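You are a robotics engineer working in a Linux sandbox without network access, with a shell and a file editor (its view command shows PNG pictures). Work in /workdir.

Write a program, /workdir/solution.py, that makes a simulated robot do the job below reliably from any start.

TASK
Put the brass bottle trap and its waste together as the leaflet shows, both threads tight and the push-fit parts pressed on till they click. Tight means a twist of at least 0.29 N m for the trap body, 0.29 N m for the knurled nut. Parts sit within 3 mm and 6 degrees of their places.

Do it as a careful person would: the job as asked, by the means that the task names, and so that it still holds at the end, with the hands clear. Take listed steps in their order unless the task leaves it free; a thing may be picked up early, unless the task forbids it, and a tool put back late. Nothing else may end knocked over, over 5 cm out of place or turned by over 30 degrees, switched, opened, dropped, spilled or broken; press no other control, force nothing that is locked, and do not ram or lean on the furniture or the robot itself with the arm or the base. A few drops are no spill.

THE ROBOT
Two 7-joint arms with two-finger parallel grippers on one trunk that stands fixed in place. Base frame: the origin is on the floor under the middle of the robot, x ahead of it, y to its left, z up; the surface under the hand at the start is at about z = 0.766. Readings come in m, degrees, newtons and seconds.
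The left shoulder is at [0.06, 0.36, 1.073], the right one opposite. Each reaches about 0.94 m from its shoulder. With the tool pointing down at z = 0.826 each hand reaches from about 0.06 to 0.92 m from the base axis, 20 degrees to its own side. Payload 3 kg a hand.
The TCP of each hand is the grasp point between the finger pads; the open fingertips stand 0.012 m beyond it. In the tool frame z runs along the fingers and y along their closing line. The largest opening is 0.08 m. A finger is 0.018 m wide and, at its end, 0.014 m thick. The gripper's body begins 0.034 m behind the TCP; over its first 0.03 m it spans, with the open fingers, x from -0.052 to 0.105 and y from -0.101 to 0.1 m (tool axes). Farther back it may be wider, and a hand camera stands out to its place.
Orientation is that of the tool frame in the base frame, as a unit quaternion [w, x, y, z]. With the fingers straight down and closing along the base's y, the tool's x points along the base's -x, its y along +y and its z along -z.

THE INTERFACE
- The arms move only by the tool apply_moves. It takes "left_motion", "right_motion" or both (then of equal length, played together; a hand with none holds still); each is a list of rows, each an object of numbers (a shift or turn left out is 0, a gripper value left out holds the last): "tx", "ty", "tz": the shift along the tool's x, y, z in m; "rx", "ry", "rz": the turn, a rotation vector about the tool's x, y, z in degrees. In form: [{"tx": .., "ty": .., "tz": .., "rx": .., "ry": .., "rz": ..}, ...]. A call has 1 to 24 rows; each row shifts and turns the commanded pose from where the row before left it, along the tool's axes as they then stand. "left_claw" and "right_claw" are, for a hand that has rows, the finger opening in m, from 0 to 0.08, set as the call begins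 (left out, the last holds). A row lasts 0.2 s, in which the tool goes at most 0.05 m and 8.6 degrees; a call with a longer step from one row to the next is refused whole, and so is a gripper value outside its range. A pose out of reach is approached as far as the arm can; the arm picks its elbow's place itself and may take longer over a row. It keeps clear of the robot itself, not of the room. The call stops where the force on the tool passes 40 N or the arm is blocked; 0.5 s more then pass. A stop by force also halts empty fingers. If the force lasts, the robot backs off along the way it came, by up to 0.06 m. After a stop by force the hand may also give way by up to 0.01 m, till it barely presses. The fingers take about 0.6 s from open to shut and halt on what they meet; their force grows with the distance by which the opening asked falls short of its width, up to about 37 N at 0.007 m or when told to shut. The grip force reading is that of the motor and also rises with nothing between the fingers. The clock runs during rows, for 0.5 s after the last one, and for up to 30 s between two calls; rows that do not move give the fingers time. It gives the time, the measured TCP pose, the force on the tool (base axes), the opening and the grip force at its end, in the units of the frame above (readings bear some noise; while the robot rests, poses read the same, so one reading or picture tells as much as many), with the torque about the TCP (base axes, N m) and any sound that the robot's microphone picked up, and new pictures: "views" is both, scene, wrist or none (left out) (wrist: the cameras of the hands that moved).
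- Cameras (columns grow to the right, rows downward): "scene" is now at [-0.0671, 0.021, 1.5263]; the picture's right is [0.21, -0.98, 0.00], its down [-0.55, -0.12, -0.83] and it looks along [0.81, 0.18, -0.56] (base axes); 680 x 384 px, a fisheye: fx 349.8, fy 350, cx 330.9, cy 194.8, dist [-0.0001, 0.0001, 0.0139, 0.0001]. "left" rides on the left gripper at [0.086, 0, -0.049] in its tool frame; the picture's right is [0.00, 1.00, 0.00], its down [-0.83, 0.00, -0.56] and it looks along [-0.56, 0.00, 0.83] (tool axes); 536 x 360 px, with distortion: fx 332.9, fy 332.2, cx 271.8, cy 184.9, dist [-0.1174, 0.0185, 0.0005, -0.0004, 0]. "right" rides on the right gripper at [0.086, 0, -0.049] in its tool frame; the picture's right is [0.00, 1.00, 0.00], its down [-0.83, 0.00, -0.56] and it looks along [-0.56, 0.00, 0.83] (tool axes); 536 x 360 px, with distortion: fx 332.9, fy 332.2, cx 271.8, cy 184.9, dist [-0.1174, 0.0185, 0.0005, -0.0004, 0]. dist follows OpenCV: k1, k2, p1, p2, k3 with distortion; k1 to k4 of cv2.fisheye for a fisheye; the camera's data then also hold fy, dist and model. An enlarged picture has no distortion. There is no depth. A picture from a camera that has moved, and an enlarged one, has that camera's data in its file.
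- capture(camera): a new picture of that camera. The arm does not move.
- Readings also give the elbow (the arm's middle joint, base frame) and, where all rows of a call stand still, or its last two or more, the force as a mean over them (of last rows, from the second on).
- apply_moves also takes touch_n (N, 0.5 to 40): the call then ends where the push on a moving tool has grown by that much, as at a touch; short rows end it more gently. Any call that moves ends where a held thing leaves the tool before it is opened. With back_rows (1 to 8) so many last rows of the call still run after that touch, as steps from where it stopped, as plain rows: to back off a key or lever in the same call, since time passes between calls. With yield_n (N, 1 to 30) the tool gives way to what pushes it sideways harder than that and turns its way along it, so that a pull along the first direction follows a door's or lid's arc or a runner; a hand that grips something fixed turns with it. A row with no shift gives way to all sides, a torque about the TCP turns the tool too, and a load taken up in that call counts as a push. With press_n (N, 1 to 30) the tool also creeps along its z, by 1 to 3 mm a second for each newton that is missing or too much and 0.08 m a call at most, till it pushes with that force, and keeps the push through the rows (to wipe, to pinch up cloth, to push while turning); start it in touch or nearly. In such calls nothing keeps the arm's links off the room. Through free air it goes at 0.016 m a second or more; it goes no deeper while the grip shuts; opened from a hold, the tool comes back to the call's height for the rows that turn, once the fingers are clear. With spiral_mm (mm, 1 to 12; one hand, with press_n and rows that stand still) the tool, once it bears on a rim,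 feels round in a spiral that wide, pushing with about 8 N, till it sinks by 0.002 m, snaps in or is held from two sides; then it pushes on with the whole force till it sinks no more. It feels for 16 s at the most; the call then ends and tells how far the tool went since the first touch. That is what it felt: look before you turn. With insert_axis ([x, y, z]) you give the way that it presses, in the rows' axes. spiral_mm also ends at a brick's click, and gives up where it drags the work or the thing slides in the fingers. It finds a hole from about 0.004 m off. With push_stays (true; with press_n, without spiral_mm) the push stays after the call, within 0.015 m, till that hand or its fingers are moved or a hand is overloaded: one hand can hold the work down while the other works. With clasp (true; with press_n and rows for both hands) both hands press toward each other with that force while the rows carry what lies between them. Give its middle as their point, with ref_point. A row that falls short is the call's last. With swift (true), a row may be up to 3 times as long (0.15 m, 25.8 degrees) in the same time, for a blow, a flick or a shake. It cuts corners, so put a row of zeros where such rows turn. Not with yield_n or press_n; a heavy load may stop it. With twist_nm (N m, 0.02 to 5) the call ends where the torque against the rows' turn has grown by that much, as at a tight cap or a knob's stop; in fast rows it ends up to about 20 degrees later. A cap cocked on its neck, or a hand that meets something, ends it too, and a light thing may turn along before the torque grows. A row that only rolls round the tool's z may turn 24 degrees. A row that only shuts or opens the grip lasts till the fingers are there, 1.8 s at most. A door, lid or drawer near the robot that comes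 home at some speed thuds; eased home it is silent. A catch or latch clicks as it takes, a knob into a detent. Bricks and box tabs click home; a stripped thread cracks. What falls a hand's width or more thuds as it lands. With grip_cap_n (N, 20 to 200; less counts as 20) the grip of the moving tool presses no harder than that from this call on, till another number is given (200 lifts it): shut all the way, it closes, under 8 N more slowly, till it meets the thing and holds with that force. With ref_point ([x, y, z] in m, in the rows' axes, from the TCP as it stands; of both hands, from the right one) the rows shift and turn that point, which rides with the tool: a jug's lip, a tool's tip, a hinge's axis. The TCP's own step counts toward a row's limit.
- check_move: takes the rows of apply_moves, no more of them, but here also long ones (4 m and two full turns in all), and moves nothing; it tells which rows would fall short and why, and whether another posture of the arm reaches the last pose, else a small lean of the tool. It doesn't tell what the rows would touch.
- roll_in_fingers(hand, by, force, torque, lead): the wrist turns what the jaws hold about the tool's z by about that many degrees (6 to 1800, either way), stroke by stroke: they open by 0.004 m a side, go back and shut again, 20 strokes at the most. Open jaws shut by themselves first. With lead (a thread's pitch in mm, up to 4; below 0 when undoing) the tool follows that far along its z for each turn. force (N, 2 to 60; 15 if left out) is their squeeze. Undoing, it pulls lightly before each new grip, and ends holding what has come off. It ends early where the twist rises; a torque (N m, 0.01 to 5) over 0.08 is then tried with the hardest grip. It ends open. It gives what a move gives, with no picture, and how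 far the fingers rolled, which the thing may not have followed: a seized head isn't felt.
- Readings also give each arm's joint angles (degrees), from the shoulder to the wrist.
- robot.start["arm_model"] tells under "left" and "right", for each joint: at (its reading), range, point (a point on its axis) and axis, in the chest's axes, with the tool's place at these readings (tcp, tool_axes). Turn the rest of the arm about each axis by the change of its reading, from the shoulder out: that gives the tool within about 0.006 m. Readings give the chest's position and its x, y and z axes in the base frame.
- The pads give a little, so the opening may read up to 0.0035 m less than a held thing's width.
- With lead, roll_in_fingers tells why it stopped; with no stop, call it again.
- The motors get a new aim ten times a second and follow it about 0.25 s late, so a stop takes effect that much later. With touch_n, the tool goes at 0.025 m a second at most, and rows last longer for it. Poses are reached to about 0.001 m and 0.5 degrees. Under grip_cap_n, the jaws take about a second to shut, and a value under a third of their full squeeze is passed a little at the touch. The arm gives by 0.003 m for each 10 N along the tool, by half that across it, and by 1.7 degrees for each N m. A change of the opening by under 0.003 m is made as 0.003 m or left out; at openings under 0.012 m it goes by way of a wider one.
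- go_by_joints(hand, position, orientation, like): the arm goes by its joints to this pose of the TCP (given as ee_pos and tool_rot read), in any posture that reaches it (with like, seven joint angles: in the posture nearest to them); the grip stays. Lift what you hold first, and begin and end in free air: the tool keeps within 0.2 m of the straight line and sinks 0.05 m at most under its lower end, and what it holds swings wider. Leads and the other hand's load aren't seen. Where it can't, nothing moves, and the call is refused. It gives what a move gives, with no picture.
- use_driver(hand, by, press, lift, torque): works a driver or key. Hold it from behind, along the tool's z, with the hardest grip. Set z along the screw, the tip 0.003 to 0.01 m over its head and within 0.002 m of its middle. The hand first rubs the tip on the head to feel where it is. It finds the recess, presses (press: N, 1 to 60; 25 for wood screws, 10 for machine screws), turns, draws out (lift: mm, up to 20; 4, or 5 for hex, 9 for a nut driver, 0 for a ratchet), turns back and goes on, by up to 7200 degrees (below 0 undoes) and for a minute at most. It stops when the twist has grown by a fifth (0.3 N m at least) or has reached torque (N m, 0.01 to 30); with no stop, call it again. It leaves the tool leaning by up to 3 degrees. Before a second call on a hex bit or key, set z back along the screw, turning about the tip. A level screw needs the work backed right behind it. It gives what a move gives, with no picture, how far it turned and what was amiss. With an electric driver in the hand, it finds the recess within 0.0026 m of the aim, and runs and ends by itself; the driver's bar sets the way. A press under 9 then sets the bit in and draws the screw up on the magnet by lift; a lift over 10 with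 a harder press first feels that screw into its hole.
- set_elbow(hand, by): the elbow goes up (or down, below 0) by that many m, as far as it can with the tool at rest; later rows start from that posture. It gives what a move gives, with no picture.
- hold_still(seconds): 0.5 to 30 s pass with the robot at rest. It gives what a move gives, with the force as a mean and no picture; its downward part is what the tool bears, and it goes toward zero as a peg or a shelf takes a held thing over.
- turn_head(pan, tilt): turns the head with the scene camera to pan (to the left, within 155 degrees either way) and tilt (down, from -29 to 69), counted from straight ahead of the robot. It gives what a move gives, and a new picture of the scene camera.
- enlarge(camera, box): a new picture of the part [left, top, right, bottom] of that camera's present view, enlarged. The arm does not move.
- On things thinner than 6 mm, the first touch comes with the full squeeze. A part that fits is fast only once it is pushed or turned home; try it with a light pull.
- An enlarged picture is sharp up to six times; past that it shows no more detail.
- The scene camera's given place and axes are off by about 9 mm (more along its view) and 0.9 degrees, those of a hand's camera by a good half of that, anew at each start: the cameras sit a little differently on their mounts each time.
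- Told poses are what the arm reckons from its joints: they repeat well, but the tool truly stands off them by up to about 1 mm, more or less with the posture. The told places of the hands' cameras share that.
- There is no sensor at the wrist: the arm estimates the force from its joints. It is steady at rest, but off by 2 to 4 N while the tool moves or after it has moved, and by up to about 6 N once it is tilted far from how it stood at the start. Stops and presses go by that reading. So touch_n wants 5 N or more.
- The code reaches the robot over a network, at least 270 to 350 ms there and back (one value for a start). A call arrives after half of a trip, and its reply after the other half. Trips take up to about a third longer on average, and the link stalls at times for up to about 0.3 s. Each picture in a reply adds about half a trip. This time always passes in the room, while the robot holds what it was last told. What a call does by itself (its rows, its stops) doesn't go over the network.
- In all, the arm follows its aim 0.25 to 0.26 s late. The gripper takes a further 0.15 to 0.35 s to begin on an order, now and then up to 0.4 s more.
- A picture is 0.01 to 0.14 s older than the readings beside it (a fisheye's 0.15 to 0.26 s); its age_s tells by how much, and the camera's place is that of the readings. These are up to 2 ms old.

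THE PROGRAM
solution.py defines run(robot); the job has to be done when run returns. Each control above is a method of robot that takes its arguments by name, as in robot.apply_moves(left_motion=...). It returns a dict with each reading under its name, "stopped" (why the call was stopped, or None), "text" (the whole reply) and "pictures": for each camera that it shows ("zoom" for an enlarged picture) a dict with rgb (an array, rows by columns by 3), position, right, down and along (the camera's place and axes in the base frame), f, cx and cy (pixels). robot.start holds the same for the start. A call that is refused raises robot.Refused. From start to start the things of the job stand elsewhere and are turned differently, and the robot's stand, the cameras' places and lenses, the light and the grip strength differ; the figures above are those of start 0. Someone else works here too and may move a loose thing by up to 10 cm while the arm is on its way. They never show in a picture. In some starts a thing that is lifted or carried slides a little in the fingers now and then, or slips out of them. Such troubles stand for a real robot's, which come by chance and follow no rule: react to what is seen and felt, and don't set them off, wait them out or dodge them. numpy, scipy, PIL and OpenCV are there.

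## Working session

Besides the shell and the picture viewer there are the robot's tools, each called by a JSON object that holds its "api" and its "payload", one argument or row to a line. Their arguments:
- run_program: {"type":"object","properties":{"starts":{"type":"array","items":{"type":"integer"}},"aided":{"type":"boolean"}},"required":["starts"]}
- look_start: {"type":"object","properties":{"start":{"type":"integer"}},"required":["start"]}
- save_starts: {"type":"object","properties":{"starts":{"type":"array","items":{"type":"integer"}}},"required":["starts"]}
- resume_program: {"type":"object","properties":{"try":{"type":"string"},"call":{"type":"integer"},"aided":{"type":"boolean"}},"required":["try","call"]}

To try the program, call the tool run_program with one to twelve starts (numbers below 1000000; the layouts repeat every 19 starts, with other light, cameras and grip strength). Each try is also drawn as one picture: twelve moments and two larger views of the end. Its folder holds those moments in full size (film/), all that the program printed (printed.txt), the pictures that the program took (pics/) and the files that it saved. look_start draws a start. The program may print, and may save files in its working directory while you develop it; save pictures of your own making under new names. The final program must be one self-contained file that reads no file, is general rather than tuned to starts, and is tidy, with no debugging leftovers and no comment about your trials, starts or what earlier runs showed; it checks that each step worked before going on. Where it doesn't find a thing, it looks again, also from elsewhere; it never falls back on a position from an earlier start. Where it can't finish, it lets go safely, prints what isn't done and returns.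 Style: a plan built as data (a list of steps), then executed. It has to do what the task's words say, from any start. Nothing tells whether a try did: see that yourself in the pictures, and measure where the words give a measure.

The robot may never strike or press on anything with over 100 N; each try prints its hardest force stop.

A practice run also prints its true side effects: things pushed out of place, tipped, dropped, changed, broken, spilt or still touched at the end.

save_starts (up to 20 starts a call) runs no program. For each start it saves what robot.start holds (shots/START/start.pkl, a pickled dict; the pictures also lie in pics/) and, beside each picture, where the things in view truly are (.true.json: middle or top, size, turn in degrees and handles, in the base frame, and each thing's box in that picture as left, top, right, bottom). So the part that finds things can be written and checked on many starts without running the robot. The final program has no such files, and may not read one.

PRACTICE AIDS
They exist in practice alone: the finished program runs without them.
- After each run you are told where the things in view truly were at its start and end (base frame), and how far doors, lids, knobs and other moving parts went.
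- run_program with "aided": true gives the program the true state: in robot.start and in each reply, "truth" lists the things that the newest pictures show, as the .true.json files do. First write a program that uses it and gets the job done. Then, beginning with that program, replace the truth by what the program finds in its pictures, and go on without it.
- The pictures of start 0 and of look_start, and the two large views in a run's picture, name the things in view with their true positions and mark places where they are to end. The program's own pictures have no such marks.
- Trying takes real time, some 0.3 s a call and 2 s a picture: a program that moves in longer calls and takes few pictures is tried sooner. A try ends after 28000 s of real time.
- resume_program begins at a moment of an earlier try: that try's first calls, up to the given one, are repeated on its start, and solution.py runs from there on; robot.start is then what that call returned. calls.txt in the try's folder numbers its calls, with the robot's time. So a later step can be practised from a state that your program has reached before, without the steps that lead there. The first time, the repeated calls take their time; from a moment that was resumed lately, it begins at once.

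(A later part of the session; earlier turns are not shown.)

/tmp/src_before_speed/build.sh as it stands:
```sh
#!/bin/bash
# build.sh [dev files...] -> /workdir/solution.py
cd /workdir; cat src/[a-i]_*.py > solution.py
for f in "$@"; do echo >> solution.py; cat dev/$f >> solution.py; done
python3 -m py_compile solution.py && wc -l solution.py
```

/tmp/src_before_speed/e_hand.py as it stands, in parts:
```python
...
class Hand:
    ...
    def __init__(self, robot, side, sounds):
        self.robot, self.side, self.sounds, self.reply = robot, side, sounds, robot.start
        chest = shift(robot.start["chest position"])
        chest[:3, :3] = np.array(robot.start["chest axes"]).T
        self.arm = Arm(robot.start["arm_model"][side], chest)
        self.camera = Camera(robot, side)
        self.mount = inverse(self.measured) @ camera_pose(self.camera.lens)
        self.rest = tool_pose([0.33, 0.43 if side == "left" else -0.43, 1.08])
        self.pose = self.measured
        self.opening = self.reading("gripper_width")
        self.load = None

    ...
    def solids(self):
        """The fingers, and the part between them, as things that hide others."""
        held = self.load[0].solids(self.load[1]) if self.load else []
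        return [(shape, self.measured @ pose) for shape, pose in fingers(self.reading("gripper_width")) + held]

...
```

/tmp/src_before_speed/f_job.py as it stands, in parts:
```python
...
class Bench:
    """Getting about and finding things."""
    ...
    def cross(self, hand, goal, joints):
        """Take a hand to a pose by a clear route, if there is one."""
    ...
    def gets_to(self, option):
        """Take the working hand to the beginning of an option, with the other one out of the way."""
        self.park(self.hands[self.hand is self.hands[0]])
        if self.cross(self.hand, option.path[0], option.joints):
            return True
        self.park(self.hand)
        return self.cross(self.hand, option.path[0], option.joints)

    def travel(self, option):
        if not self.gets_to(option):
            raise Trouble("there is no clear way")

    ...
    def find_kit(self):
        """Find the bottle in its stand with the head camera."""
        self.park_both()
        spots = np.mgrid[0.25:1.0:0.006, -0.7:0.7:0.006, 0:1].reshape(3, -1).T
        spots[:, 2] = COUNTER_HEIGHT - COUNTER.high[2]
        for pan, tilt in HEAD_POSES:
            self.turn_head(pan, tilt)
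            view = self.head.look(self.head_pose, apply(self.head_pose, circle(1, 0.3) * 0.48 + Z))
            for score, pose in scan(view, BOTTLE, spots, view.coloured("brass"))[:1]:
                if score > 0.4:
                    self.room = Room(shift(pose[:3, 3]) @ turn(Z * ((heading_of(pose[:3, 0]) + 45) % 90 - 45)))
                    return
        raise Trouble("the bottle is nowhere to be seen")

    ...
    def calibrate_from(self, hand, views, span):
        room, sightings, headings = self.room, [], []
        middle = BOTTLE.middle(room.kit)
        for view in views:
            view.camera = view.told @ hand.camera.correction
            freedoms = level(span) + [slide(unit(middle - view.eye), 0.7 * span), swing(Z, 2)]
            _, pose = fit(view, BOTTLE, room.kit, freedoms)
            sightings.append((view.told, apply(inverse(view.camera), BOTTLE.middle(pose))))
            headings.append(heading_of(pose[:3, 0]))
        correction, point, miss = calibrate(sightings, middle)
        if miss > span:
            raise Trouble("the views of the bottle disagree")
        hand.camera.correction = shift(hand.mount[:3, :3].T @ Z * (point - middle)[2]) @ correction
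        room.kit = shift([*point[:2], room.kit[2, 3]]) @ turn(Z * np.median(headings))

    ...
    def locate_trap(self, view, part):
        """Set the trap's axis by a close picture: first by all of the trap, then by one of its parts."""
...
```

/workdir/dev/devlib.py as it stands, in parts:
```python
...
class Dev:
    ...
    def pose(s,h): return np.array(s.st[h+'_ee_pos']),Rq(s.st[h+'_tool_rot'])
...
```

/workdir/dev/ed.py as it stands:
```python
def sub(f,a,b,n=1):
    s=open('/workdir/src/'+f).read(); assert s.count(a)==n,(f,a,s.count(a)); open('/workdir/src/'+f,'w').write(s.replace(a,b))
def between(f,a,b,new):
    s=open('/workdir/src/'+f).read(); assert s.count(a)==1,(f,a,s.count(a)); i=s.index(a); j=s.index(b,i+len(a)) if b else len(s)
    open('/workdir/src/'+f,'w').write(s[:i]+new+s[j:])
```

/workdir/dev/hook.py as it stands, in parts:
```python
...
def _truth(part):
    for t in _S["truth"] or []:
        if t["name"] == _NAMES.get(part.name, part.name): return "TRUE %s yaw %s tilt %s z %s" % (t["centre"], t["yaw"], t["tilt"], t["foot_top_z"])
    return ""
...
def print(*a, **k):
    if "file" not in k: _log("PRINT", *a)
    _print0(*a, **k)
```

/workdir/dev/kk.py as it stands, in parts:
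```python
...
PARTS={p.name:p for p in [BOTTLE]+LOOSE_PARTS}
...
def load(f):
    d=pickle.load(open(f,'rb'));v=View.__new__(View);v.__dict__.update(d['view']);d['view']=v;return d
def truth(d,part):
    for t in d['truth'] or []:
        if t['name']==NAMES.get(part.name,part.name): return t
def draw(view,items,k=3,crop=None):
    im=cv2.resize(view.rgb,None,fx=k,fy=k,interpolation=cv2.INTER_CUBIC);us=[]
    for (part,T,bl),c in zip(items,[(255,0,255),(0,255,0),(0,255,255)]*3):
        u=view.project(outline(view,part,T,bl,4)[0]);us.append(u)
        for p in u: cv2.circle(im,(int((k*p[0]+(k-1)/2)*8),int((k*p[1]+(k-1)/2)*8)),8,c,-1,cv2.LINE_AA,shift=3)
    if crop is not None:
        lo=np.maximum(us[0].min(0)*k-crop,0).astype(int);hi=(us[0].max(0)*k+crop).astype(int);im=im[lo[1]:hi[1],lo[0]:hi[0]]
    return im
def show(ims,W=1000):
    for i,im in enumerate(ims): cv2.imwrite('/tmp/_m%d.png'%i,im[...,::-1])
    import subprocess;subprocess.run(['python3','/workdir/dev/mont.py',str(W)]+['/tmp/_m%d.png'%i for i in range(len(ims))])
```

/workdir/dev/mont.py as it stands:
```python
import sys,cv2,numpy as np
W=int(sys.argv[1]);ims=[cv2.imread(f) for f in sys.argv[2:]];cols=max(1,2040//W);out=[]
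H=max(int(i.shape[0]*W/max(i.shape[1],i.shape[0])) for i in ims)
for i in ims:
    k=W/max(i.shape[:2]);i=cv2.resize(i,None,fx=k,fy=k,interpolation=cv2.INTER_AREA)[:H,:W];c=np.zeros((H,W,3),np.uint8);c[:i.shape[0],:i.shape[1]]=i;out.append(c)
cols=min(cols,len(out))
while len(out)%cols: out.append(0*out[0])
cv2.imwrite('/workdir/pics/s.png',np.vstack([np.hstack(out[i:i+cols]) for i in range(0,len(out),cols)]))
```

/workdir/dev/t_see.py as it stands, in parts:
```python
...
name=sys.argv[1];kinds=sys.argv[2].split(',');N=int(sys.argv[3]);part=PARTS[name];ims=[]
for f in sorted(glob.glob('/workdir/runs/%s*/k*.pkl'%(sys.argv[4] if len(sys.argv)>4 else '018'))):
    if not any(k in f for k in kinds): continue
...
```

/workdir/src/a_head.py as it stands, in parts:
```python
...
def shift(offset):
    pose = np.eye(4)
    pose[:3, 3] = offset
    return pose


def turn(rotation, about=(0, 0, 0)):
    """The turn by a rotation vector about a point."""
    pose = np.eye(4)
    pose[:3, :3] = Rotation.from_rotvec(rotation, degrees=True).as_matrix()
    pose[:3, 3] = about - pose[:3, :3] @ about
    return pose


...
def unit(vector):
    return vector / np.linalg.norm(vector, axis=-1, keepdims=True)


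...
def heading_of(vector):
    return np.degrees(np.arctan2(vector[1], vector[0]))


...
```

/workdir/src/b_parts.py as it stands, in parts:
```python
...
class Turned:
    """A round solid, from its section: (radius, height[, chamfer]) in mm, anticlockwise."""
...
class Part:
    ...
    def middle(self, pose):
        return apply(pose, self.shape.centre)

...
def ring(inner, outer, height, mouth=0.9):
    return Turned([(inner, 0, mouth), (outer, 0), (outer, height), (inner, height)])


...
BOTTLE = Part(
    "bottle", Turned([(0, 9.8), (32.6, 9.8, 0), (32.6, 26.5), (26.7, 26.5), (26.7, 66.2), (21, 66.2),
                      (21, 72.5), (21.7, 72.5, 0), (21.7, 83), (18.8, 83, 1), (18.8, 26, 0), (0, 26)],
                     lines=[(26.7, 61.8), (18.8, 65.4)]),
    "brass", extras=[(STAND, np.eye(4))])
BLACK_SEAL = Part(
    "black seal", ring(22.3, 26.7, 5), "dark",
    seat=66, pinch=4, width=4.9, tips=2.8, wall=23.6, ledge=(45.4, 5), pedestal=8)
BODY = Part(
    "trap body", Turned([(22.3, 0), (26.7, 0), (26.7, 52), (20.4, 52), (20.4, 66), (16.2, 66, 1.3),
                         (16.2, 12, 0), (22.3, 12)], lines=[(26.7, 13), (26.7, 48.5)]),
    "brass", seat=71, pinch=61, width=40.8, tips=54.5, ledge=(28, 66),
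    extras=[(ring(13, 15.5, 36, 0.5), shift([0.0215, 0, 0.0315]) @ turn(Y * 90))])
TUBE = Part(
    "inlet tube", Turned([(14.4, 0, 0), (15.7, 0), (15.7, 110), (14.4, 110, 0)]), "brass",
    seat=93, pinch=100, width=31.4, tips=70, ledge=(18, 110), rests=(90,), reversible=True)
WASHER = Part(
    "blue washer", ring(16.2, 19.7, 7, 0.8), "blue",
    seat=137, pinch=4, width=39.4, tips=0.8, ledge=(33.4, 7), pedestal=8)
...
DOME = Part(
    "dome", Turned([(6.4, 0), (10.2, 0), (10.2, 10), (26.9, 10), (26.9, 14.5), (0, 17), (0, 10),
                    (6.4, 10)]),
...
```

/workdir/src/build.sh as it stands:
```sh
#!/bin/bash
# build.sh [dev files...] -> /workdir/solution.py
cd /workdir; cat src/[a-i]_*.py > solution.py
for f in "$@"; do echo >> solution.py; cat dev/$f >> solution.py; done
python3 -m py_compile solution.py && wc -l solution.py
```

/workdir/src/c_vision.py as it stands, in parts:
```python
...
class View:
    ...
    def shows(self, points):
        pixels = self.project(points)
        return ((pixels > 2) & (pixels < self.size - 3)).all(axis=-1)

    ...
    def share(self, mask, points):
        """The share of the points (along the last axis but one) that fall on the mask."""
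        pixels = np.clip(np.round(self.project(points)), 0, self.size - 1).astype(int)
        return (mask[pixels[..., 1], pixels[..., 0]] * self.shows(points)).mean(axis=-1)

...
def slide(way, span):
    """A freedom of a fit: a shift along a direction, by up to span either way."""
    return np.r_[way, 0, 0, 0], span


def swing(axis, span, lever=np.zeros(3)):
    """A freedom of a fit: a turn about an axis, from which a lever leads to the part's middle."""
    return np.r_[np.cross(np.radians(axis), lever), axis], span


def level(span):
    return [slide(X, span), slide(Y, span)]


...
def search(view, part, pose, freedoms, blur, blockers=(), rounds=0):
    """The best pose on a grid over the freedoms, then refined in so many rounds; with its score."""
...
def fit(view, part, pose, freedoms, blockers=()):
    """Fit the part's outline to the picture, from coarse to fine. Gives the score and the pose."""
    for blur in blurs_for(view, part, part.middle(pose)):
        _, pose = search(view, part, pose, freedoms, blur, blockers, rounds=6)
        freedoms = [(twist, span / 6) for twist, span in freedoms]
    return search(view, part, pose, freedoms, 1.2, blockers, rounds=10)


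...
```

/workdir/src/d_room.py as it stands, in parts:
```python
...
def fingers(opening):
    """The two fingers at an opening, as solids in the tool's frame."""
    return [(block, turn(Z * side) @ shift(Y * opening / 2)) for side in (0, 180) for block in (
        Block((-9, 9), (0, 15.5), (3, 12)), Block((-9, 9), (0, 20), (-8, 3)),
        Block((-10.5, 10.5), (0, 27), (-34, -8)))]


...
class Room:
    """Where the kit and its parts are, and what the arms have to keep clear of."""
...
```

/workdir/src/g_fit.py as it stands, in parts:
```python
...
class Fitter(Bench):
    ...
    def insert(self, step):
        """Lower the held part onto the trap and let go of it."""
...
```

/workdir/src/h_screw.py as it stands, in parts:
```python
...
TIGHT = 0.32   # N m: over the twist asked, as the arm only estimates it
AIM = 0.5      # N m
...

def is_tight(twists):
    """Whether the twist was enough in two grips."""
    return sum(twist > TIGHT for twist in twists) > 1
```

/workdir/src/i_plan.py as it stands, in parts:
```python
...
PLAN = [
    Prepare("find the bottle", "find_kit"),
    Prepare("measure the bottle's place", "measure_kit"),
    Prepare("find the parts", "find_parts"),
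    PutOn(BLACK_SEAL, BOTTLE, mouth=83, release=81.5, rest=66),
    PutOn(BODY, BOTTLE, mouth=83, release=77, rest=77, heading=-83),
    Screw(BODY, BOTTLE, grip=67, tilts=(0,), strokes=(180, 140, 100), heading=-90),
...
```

```bash
cd /workdir/dev; cat > t_bias.py <<'EOF'
from kk import *
rows={}
onto={s.part.name:s for s in PLAN if isinstance(s,PutOn)}
for pat in sys.argv[1:]:
  for f in sorted(glob.glob('/workdir/runs/%s*/k*_lineup.pkl'%pat)):
    d=load(f);part=PARTS[d['part']];st=d['after'];step=onto[part.name];t=truth(d,part);u=truth(d,step.onto if step.onto is not BODY else BLACK_SEAL) or truth(d,BOTTLE)
    if not t or not u or not st['load'] or part is BODY: continue
    T=st['tool']@st['load'][1];v=d['view'];way=unit((st['kit'][:3,3]-v.eye)*[1,1,0]);side=np.cross(Z,way)
    e1=part.middle(T)-t['centre'];e2=st['kit'][:3,3]-u['centre'];e2[2]=0
    rows.setdefault(part.name,[]).append(np.array([e1@way,e1@side,e1[2],e2@way,e2@side,(e1-e2)@way,(e1-e2)@side])*1e3)
for k,r in rows.items(): r=np.array(r);print('%-13s'%k,len(r),'mean',r.mean(0),'sd',r.std(0)[[2,5,6]],'rel along',r[:,5].round(1))
EOF
python3 t_bias.py 018 021
```

```text
black seal    10 mean [ 0.94  0.87 -0.52  0.56  0.46  0.38  0.42] sd [0.56 0.55 0.4 ] rel along [ 0.3 -0.9  0.4  0.6  0.2  0.2  0.6 -0.1  1.3  1. ]
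inlet tube    16 mean [ 1.39 -0.04  0.02 -0.06  0.16  1.45 -0.2 ] sd [0.6  1.25 0.8 ] rel along [-0.9  0.   0.9  3.2  2.4  3.   2.8  2.8  2.7  1.6  0.4  1.5  0.7  1.6  1.2 -0.6]
blue washer   10 mean [ 0.27  0.73 -0.2   0.56  0.77 -0.29 -0.04] sd [0.49 1.17 0.63] rel along [-1.6  0.6 -1.  -1.3 -0.3 -0.6 -0.3 -1.6  1.4  1.9]
knurled nut   10 mean [ 0.02  0.36  0.09  0.51  0.34 -0.5   0.01] sd [0.45 0.63 0.31] rel along [-0.3 -0.6 -0.9 -1.   0.7 -0.7 -0.5 -1.4 -0.7  0.6]
waste body    10 mean [ 0.83  0.18 -0.32  0.22  0.15  0.6   0.04] sd [0.58 0.81 0.64] rel along [-0.3  1.1 -0.1 -0.3  1.3  2.2 -0.2  1.1  0.4  0.8]
white seal    9 mean [ 0.4   0.79 -0.2   0.34  0.33  0.06  0.46] sd [0.36 0.46 0.32] rel along [ 0.9  0.3 -0.4 -0.2  0.6 -0.  -0.5 -0.4  0.3]
flange        6 mean [ 0.32  0.84  0.    0.76  0.98 -0.45 -0.14] sd [0.29 1.04 0.38] rel along [-2.2  0.  -1.4  0.2  0.9 -0.2]
hair catcher  4 mean [ 0.19  0.99 -0.69 -0.09  0.82  0.28  0.17] sd [0.64 0.29 0.47] rel along [0.3 0.1 0.8 0. ]
dome          4 mean [ 1.61  0.36 -0.67  0.11  0.47  1.5  -0.11] sd [0.77 0.7  0.42] rel along [2.6 1.  0.8 1.6]
```

```bash
cd /workdir/dev; cat > t_lu.py <<'EOF'
from kk import *
ims=[]
for run,name in [a.split(':') for a in sys.argv[1:]]:
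    for f in sorted(glob.glob('/workdir/runs/%s/k*_lineup.pkl'%run)):
        d=load(f)
        if not d['part'].startswith(name): continue
        part=PARTS[d['part']];st=d['after'];T=st['tool']@st['load'][1];bl=[(s,st['tool']@p) for s,p in fingers(st['width'])]
        ims.append(draw(d['view'],[(part,T,bl)],2,40));break
show(ims,1300)
EOF
python3 t_lu.py 021_start3:dome 021_start12:dome 021_start3:inlet 021_start9:inlet
```

```text
(no output)
```

View /workdir/pics/s.png

```text
read_image /workdir/pics/s.png failed: ret.returncode=1, ret.stderr=b'convert: the picture is 1300x5200 pixels; each side may be at most 4096\n'
```

```bash
cd /workdir/dev; cat mont.py; sed -i 's/show(ims,1300)/show(ims,500)/' t_lu.py; python3 t_lu.py 021_start3:dome 021_start12:dome 021_start3:inlet 
```

```text
import sys,cv2,numpy as np
W=int(sys.argv[1]);ims=[cv2.imread(f) for f in sys.argv[2:]];cols=max(1,2040//W);out=[]
H=max(int(i.shape[0]*W/max(i.shape[1],i.shape[0])) for i in ims)
for i in ims:
    k=W/max(i.shape[:2]);i=cv2.resize(i,None,fx=k,fy=k,interpolation=cv2.INTER_AREA)[:H,:W];c=np.zeros((H,W,3),np.uint8);c[:i.shape[0],:i.shape[1]]=i;out.append(c)
cols=min(cols,len(out))
while len(out)%cols: out.append(0*out[0])
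cv2.imwrite('/workdir/pics/s.png',np.vstack([np.hstack(out[i:i+cols]) for i in range(0,len(out),cols)]))
```

View /workdir/pics/s.png

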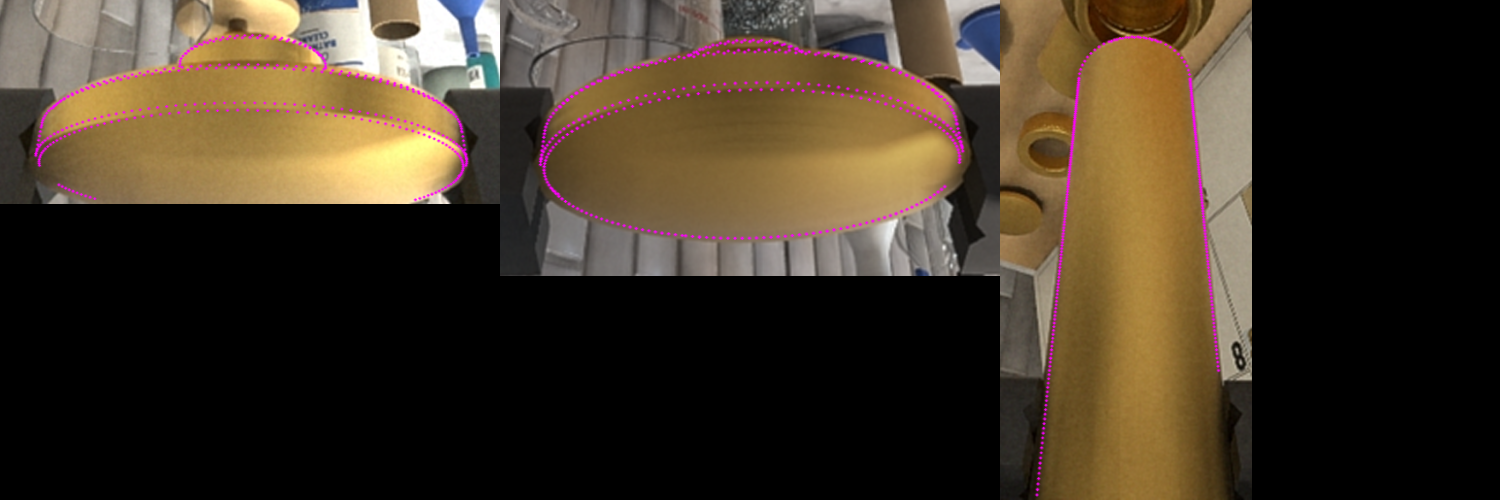

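```bash
cd /workdir/dev; cat t_model.py; cat tomo.py | head -50
```

```text
from tomo import *
import time
items=[]
for s in (0,1,2,9):
    vs,kit=cal_views('017_start%d'%s)
    for v in (vs[1],vs[3],vs[6],vs[7]):
        top=Part('t',Turned([(0,50,0),(26.7,50,0),(26.7,66),(21.8,66),(21.8,83),(18.7,83,1.1),(18.7,52,0),(0,52)]),'brass')
        sc,T=fit(v,BOTTLE,kit,level(.003)+[slide(unit(kit[:3,3]-v.eye),.002)]);items.append([v,shift(Z*.0008)@T])
P=dict(rr=32.7,rz=26.5,sz=10,sw=55,line=61.8,sh=66,core=21,th=72.5,ro=21.7,ri=18.8,ch=1.0,il=65.5,co=.5,cs=.5)
def model(p):
    return Part("bottle",Turned([(0,p['sz']),(p['rr'],p['sz'],0),(p['rr'],p['rz']),(26.7,p['rz']),(26.7,p['sh'],p['cs']),(p['core'],p['sh']),(p['core'],p['th']),(p['ro'],p['th'],0),(p['ro'],83,p['co']),(p['ri'],83,p['ch']),(p['ri'],20,0),(0,20)],lines=[(26.7,p['line']),(p['ri'],p['il'])]),'brass',extras=[(Block((-p['sw'],p['sw']),(-p['sw'],p['sw']),(0,p['sz'])),np.eye(4))])
def score(p,keep=False):
    m=model(p);out=[]
    for it in items:
        sc,T=search(it[0],m,it[1],level(.0004)+[slide(unit(it[1][:3,3]-it[0].eye),.0006)],1.2,rounds=7);out.append(sc)
        if keep: it[1]=T
    return np.mean(out)
best=score(P,True);best=score(P,True);print(best,flush=True)
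STEP=dict(rr=.3,rz=.8,sz=.6,sw=.3,line=.5,sh=.4,core=.4,th=.6,ro=.2,ri=.2,il=.6)
for k in (1,.5):
    for n,d in STEP.items():
        for sg in (1,-1):
            moved=False
            while True:
                Q=dict(P);Q[n]=round(P[n]+sg*d*k,2)
                if Q[n]<=0: break
                s=score(Q)
                if s>best+1e-4: P,best,moved=Q,s,True
                else: break
            if moved: break
        print(n,P[n],round(best,4),flush=True)
    best=score(P,True);print(P,best)
m=model(P);show([draw(items[i][0],[(m,items[i][1],[])],3,20) for i in (2,3,14,15)],1000)
from kk import *
import json,os
def cal_views(run):
    """the 8 calibration views of a run with their corrections"""
    fs=sorted(glob.glob('/workdir/runs/%s/pics/*_zoom.json'%run));st=pickle.load(open('/workdir/runs/%s/step02.pkl'%run,'rb'));out=[]
    for i,f in enumerate(fs[1:9]):
        j=json.load(open(f));j['rgb']=cv2.imread(f[:-4]+'png')[...,::-1].copy()
        if 'along' not in j: j['along']=j.get('look',j.get('forward'))
        out.append(View(j,st['corr'][1 if i<4 else 0],1))
    return out,st['state']['kit']
def tomo(items,rs,zs,shape_of,hide=True):
    """mean edge strength on circles (r,z); items: (view,pose,blockers)"""
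    num=np.zeros((len(zs),len(rs)));den=num.copy()+1e-9
    a=np.arange(0,360,4.);ways=np.c_[np.cos(np.radians(a)),np.sin(np.radians(a)),0*a];tang=np.cross(Z,ways)
    for v,T,bl in items:
        im=cv2.GaussianBlur(v.rgb.astype(np.float32),(0,0),1.0);gx,gy=cv2.Sobel(im,-1,1,0)/8,cv2.Sobel(im,-1,0,1)/8
        for j,z in enumerate(zs):
            P=apply(T,(rs[:,None,None]*ways+Z*z)*MM);u=v.project(P).astype(np.float32);t=v.project(P+1e-4*tang@T[:3,:3].T)-u;n=unit(t[...,::-1]*[-1,1])
            g=np.linalg.norm(cv2.remap(gx,u[...,0],u[...,1],1)*n[...,:1]+cv2.remap(gy,u[...,0],u[...,1],1)*n[...,1:],axis=2);g=g/(g+8)
            Q=P.reshape(-1,3);ok=v.shows(Q)
            if j%5==0:
                Q2=P[2::5,::2].reshape(-1,3);Q2=Q2+unit(v.eye-Q2)*0.0022;vis=unhidden(v,Q2,bl).reshape(-1,45).repeat(5,0).repeat(2,1);vis=np.resize(vis,g.shape)
            ok=ok.reshape(g.shape)&vis;num[j]+=(g*ok).sum(1);den[j]+=ok.sum(1)
    return num/den*(den>15*len(items)/2)
def picture(m,rs,zs,part,k=24):
    m=np.clip((m-np.percentile(m[m>0],20))/(m.max()-np.percentile(m[m>0],20)),0,1);d=rs[1]-rs[0]
    im=cv2.applyColorMap((255*m[::-1]).astype(np.uint8),cv2.COLORMAP_INFERNO);im=cv2.resize(im,None,fx=k*d,fy=k*d,interpolation=cv2.INTER_CUBIC)
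    px=lambda r,z:(int((r-rs[0]+d/2)*k),int((zs[-1]-z+d/2)*k))
    for c in part.shape.circles: cv2.circle(im,px(*(c/MM)),3,(0,255,0),-1)
    for z in range(int(zs[0])+1,int(zs[-1])+1):
        if z%2==0: cv2.putText(im,str(z),(0,px(0,z)[1]+4),0,.4,(255,255,255),1);cv2.line(im,(22,px(0,z)[1]),(30,px(0,z)[1]),(255,255,255))
    for r in range(int(rs[0])+1,int(rs[-1])+1):
        cv2.line(im,(px(r,0)[0],0),(px(r,0)[0],6),(255,255,255))
        if r%2==0: cv2.putText(im,str(r),(px(r,0)[0]-8,20),0,.4,(255,255,255),1)
    return im[...,::-1]
if __name__=='__main__':
    items=[]
    for s in (0,1,2,9):
        vs,kit=cal_views('017_start%d'%s)
        for v in vs[1:4]+vs[5:]:
            sc,T=fit(v,BOTTLE,kit,level(.003)+[slide(unit(kit[:3,3]-v.eye),.002)]);print(s,round(sc,2),(T-kit)[:3,3]*1e3);items.append((v,T,BOTTLE.solids(T)[:1]))
    ims=[]
    for rs,zs in ((np.arange(15,30,.2),np.arange(58,88,.2)),(np.arange(23,38,.2),np.arange(8,38,.2))):
        ims.append(picture(tomo(items,rs,zs,None),rs,zs,BOTTLE,32))
    cv2.imwrite('/workdir/pics/s.png',np.hstack(ims)[...,::-1])
```

```bash
cd /workdir/dev; cat > /tmp/e5.py <<'EOF'
import sys; sys.path.insert(0,'/workdir/dev')
from ed import *
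sub('e_hand.py','0.43 if side == "left" else -0.43','0.41 if side == "left" else -0.41')
sub('f_job.py','Room(shift(pose[:3, 3]) @ turn(Z * ((heading_of(pose[:3, 0]) + 45) % 90 - 45)))','Room(shift(pose[:3, 3]))')
sub('f_job.py','swing(Z, 2)]','swing(Z, 300 * span)]')
between('f_job.py','        if self.cross(self.hand, option.path[0], option.joints):\n            return True','    def travel(','''        for make_room in self.park, self.edge_away, self.edge_away:
            if self.cross(self.hand, option.path[0], option.joints):
                return True
            make_room(self.hand)
        return self.cross(self.hand, option.path[0], option.joints)

''')
between('h_screw.py','def is_tight(twists):',None,'''def is_tight(twists):
    """Whether the twist was enough in three grips, or in two and well over that in one of them."""
    return sum((twist > TIGHT) + (twist > AIM - 0.05) / 2 for twist in twists) > 2


''')
sub('i_plan.py','heading=-83','heading=-82')
sub('c_vision.py','''        return (mask[pixels[..., 1], pixels[..., 0]] * self.shows(points)).mean(axis=-1)''','''        return (mask[pixels[..., 1], pixels[..., 0]] * self.shows(points)).sum(axis=-1) / max(1, points.shape[-2])''')
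EOF
python3 /tmp/e5.py
cat > t_ref.py <<'EOF'
from kk import *
MODELS={
'dome':(dict(rs=10.2,zb=10,R=26.9,zt=14.5,cb=.5,ct=.5,top=17),lambda p:Turned([(6.4,0),(p['rs'],0),(p['rs'],p['zb']),(p['R'],p['zb'],p['cb']),(p['R'],p['zt'],p['ct']),(0,p['top']),(0,10),(6.4,10)])),
'blue washer':(dict(ri=16.2,R=19.7,h=7,c=.5,ci=.5),lambda p:Turned([(p['ri'],0,.8),(p['R'],0),(p['R'],p['h'],p['c']),(p['ri'],p['h'],p['ci'])])),
'inlet tube':(dict(ri=14.4,R=15.7,c=.5),lambda p:Turned([(p['ri'],0,0),(p['R'],0,p['c']),(p['R'],110,p['c']),(p['ri'],110,0)])),
}
name=sys.argv[1];part=PARTS[name];P,make=MODELS[name];items=[]
for pat in sys.argv[2:]:
  for f in sorted(glob.glob('/workdir/runs/%s*/k*.pkl'%pat)):
    if 'survey' in f: continue
    d=load(f);t=truth(d,part)
    if d['part']!=name and not(name=='inlet tube' and d['kind']=='lineup' and d['part'] in('blue washer','knurled nut','waste body')) or not t or t['tilt']>2: continue
    st=d.get('after',d['state']);bl=[(s,st['tool']@p) for s,p in fingers(st['width'])]+[s for n,T in st['fitted'].items() if n!=name for s in PARTS[n].solids(st['kit']@T)]
    if d['part']!=name: T=st['kit']@st['fitted'][name];bl+=PARTS[d['part']].solids(st['tool']@st['load'][1])
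    elif d['kind']=='lineup': T=st['tool']@st['load'][1]
    else: T=d['result']
    if T is None: continue
    T=T.copy()
    if d['kind']!='lineup' or d['part']!=name: T[2,3]=t['foot_top_z'][0]+st['kit'][2,3]-.775
    items.append([d['view'],fit(d['view'],part,T,level(.003),bl)[1],bl,d['kind']+('' if d['part']==name else '2'),t])
items=items[::len(items)//18+1];print(len(items),[i[3] for i in items])
def score(p,keep=False):
    m=replace(part,shape=make(p));out=[]
    for it in items:
        sc,T=search(it[0],m,it[1],level(.0005),1.2,it[2],rounds=6);out.append(sc)
        if keep: it[1]=T
    if keep:
        for k in sorted({i[3] for i in items}): print('  ',k,np.array([[o,((m.middle(i[1])-i[4]['centre'])@unit((i[1][:3,3]-i[0].eye)*[1,1,0]))*1e3] for o,i in zip(out,items) if i[3]==k]).mean(0))
    return np.mean(out)
best=score(P,True);print(best)
for k in (.4,.2,.1):
    for n in P:
        for sg in (1,-1):
            moved=False
            while True:
                Q=dict(P);Q[n]=round(P[n]+sg*k,2)
                if Q[n]<0: break
                s=score(Q)
                if s>best+3e-4: P,best,moved=Q,s,True
                else: break
            if moved: break
    best=score(P,True);print(P,best,flush=True)
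EOF
(timeout 500 python3 t_ref.py dome 021 > /tmp/r1.txt 2>&1; timeout 300 python3 t_ref.py "blue washer" 021 018 >/tmp/r2.txt 2>&1) & timeout 550 python3 t_ref.py "inlet tube" 021 > /tmp/r3.txt 2>&1; wait; cat /tmp/r[123].txt | cut -c1-200
```

```text
16 ['examine', 'examine', 'lineup', 'inspect', 'examine', 'examine', 'lineup', 'inspect', 'examine', 'examine', 'lineup', 'inspect', 'examine', 'examine', 'lineup', 'inspect']
   examine [0.62 0.77]
   inspect [0.63 0.83]
   lineup [0.48 1.64]
0.5890262062948872
   examine [0.73 1.09]
   inspect [0.68 1.21]
   lineup [0.56 2.  ]
{'rs': 10.2, 'zb': 10, 'R': 27.3, 'zt': 14.5, 'cb': 0.5, 'ct': 0.1, 'top': 17} 0.6739574833134545
   examine [0.73 0.93]
   inspect [0.69 1.06]
   lineup [0.56 1.8 ]
{'rs': 10.4, 'zb': 10, 'R': 27.1, 'zt': 14.5, 'cb': 0.5, 'ct': 0.1, 'top': 17} 0.6792590415874991
   examine [0.74 0.98]
   inspect [0.69 1.14]
   lineup [0.59 1.87]
{'rs': 10.4, 'zb': 10, 'R': 27.2, 'zt': 14.5, 'cb': 0.5, 'ct': 0.0, 'top': 17} 0.690521666773917
14 ['examine', 'inspect', 'lineup', 'examine', 'examine', 'inspect', 'lineup', 'examine', 'examine', 'inspect', 'lineup', 'examine', 'inspect', 'lineup']
   examine [0.75 0.9 ]
   inspect [0.73 0.45]
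   lineup [ 0.68 -0.47]
0.7229403407235739
   examine [0.79 1.07]
   inspect [0.76 0.79]
   lineup [ 0.65 -0.2 ]
{'ri': 16.2, 'R': 20.1, 'h': 7, 'c': 0.5, 'ci': 0.5} 0.7392472428645596
   examine [0.79 1.18]
   inspect [0.76 0.89]
   lineup [0.66 0.01]
{'ri': 16.2, 'R': 20.1, 'h': 6.8, 'c': 0.5, 'ci': 0.5} 0.7417860296184721
   examine [0.79 1.18]
   inspect [0.76 0.9 ]
   lineup [0.66 0.01]
{'ri': 16.3, 'R': 20.1, 'h': 6.8, 'c': 0.5, 'ci': 0.5} 0.7439777650739225
14 ['examine', 'lineup', 'lineup2', 'lineup2', 'inspect', 'lineup2', 'examine', 'lineup', 'lineup2', 'lineup2', 'examine', 'lineup', 'lineup2', 'lineup2']
   examine [0.72 1.61]
   inspect [0.72 0.44]
   lineup [0.71 2.21]
   lineup2 [0.69 0.71]
0.7050312290218711
   examine [0.73 1.66]
   inspect [0.72 0.63]
   lineup [0.72 2.26]
   lineup2 [0.69 1.03]
{'ri': 15.2, 'R': 15.7, 'c': 0.5} 0.7072131086637138
   examine [0.73 1.55]
   inspect [0.72 0.54]
   lineup [0.72 2.37]
   lineup2 [0.69 1.  ]
{'ri': 15.0, 'R': 15.7, 'c': 0.3} 0.7086356244172812
   examine [0.73 1.57]
   inspect [0.72 0.54]
   lineup [0.72 2.34]
   lineup2 [0.69 1.02]
{'ri': 15.1, 'R': 15.7, 'c': 0.3} 0.7095440855975166
```

```bash
cd /workdir/dev; cat > /tmp/e6.py <<'EOF'
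import sys; sys.path.insert(0,'/workdir/dev')
from ed import *
sub('b_parts.py','''[(6.4, 0), (10.2, 0), (10.2, 10), (26.9, 10), (26.9, 14.5), (0, 17), (0, 10),''','''[(6.4, 0), (10.4, 0), (10.4, 10), (27.2, 10), (27.2, 14.5, 0), (0, 17), (0, 10),''')
sub('b_parts.py','ring(16.2, 19.7, 7, 0.8)','ring(16.3, 20.1, 6.8, 0.8)')
sub('b_parts.py','[(14.4, 0, 0), (15.7, 0), (15.7, 110), (14.4, 110, 0)]','[(15, 0, 0), (15.7, 0, 0.3), (15.7, 110, 0.3), (15, 110, 0)]')
EOF
python3 /tmp/e6.py
cat > t_bias2.py <<'EOF'
from kk import *
rows={}
onto={s.part.name:s for s in PLAN if isinstance(s,PutOn)}
class H: pass
for pat in sys.argv[1:]:
  for f in sorted(glob.glob('/workdir/runs/%s*/k*_lineup.pkl'%pat)):
    d=load(f);part=PARTS[d['part']];st=d['after'];step=onto[part.name];t=truth(d,part);u=truth(d,step.onto if step.onto is not BODY else BLACK_SEAL) or truth(d,BOTTLE)
    if not t or not u or not st['load'] or part is BODY: continue
    tool=st['tool'];T=tool@d['state']['load'][1];v=d['view'];way=unit((st['kit'][:3,3]-v.eye)*[1,1,0]);bl=[(s,tool@p) for s,p in fingers(st['width'])]
    b=Bench.__new__(Bench);b.room=Room(d['state']['kit']);b.room.fitted={PARTS[n]:p for n,p in st['fitted'].items()};b.hand=H();b.hand.solids=lambda:bl+part.solids(tool@st['load'][1])
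    b.locate_trap(v,step.onto);e2=(b.room.kit[:3,3]-u['centre'])@way
    lever=part.middle(T)-tool[:3,3];likely=level(0.003)+[swing(tool[:3,a],3,lever) for a in(0,1)]
    A=fit(v,part,T,likely,bl)[1];B=search(v,part,A,[slide(unit(part.middle(A)-v.eye),.002)]+level(.0003),1.2,bl,rounds=10)[1]
    rows.setdefault(part.name,[]).append([e2*1e3]+[((part.middle(P)-t['centre'])@way-e2)*1e3 for P in(T,A,B)])
for k,r in rows.items(): r=np.array(r);print('%-13s'%k,len(r),'trap/prior/fit/free mean',r.mean(0),'sd',r.std(0))
EOF
python3 t_bias2.py 018 021
```

```text
black seal    10 trap/prior/fit/free mean [ 0.56 -0.67  0.38  0.24] sd [0.85 1.06 0.56 0.43]
inlet tube    16 trap/prior/fit/free mean [-0.06  1.59  2.01  1.96] sd [1.14 2.81 2.48 2.47]
blue washer   10 trap/prior/fit/free mean [ 0.88 -0.03 -0.27 -0.41] sd [0.91 1.21 0.87 0.65]
knurled nut   10 trap/prior/fit/free mean [ 0.87 -0.81 -0.86 -1.05] sd [0.35 0.63 0.55 0.47]
waste body    10 trap/prior/fit/free mean [ 0.32 -0.49  0.5   0.31] sd [0.85 0.79 0.83 0.63]
white seal    9 trap/prior/fit/free mean [ 0.34 -0.52  0.07 -0.37] sd [1.1  1.36 0.46 0.6 ]
flange        6 trap/prior/fit/free mean [ 0.78 -0.51 -0.46 -0.15] sd [1.23 1.11 1.06 0.81]
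hair catcher  4 trap/prior/fit/free mean [-0.08  0.26  0.27  0.63] sd [0.54 0.42 0.29 0.31]
dome          4 trap/prior/fit/free mean [0.11 0.48 1.72 1.49] sd [0.82 0.68 0.58 0.37]
```

```bash
cd /workdir; src/build.sh hook.py
```

```text
1792 solution.py
```

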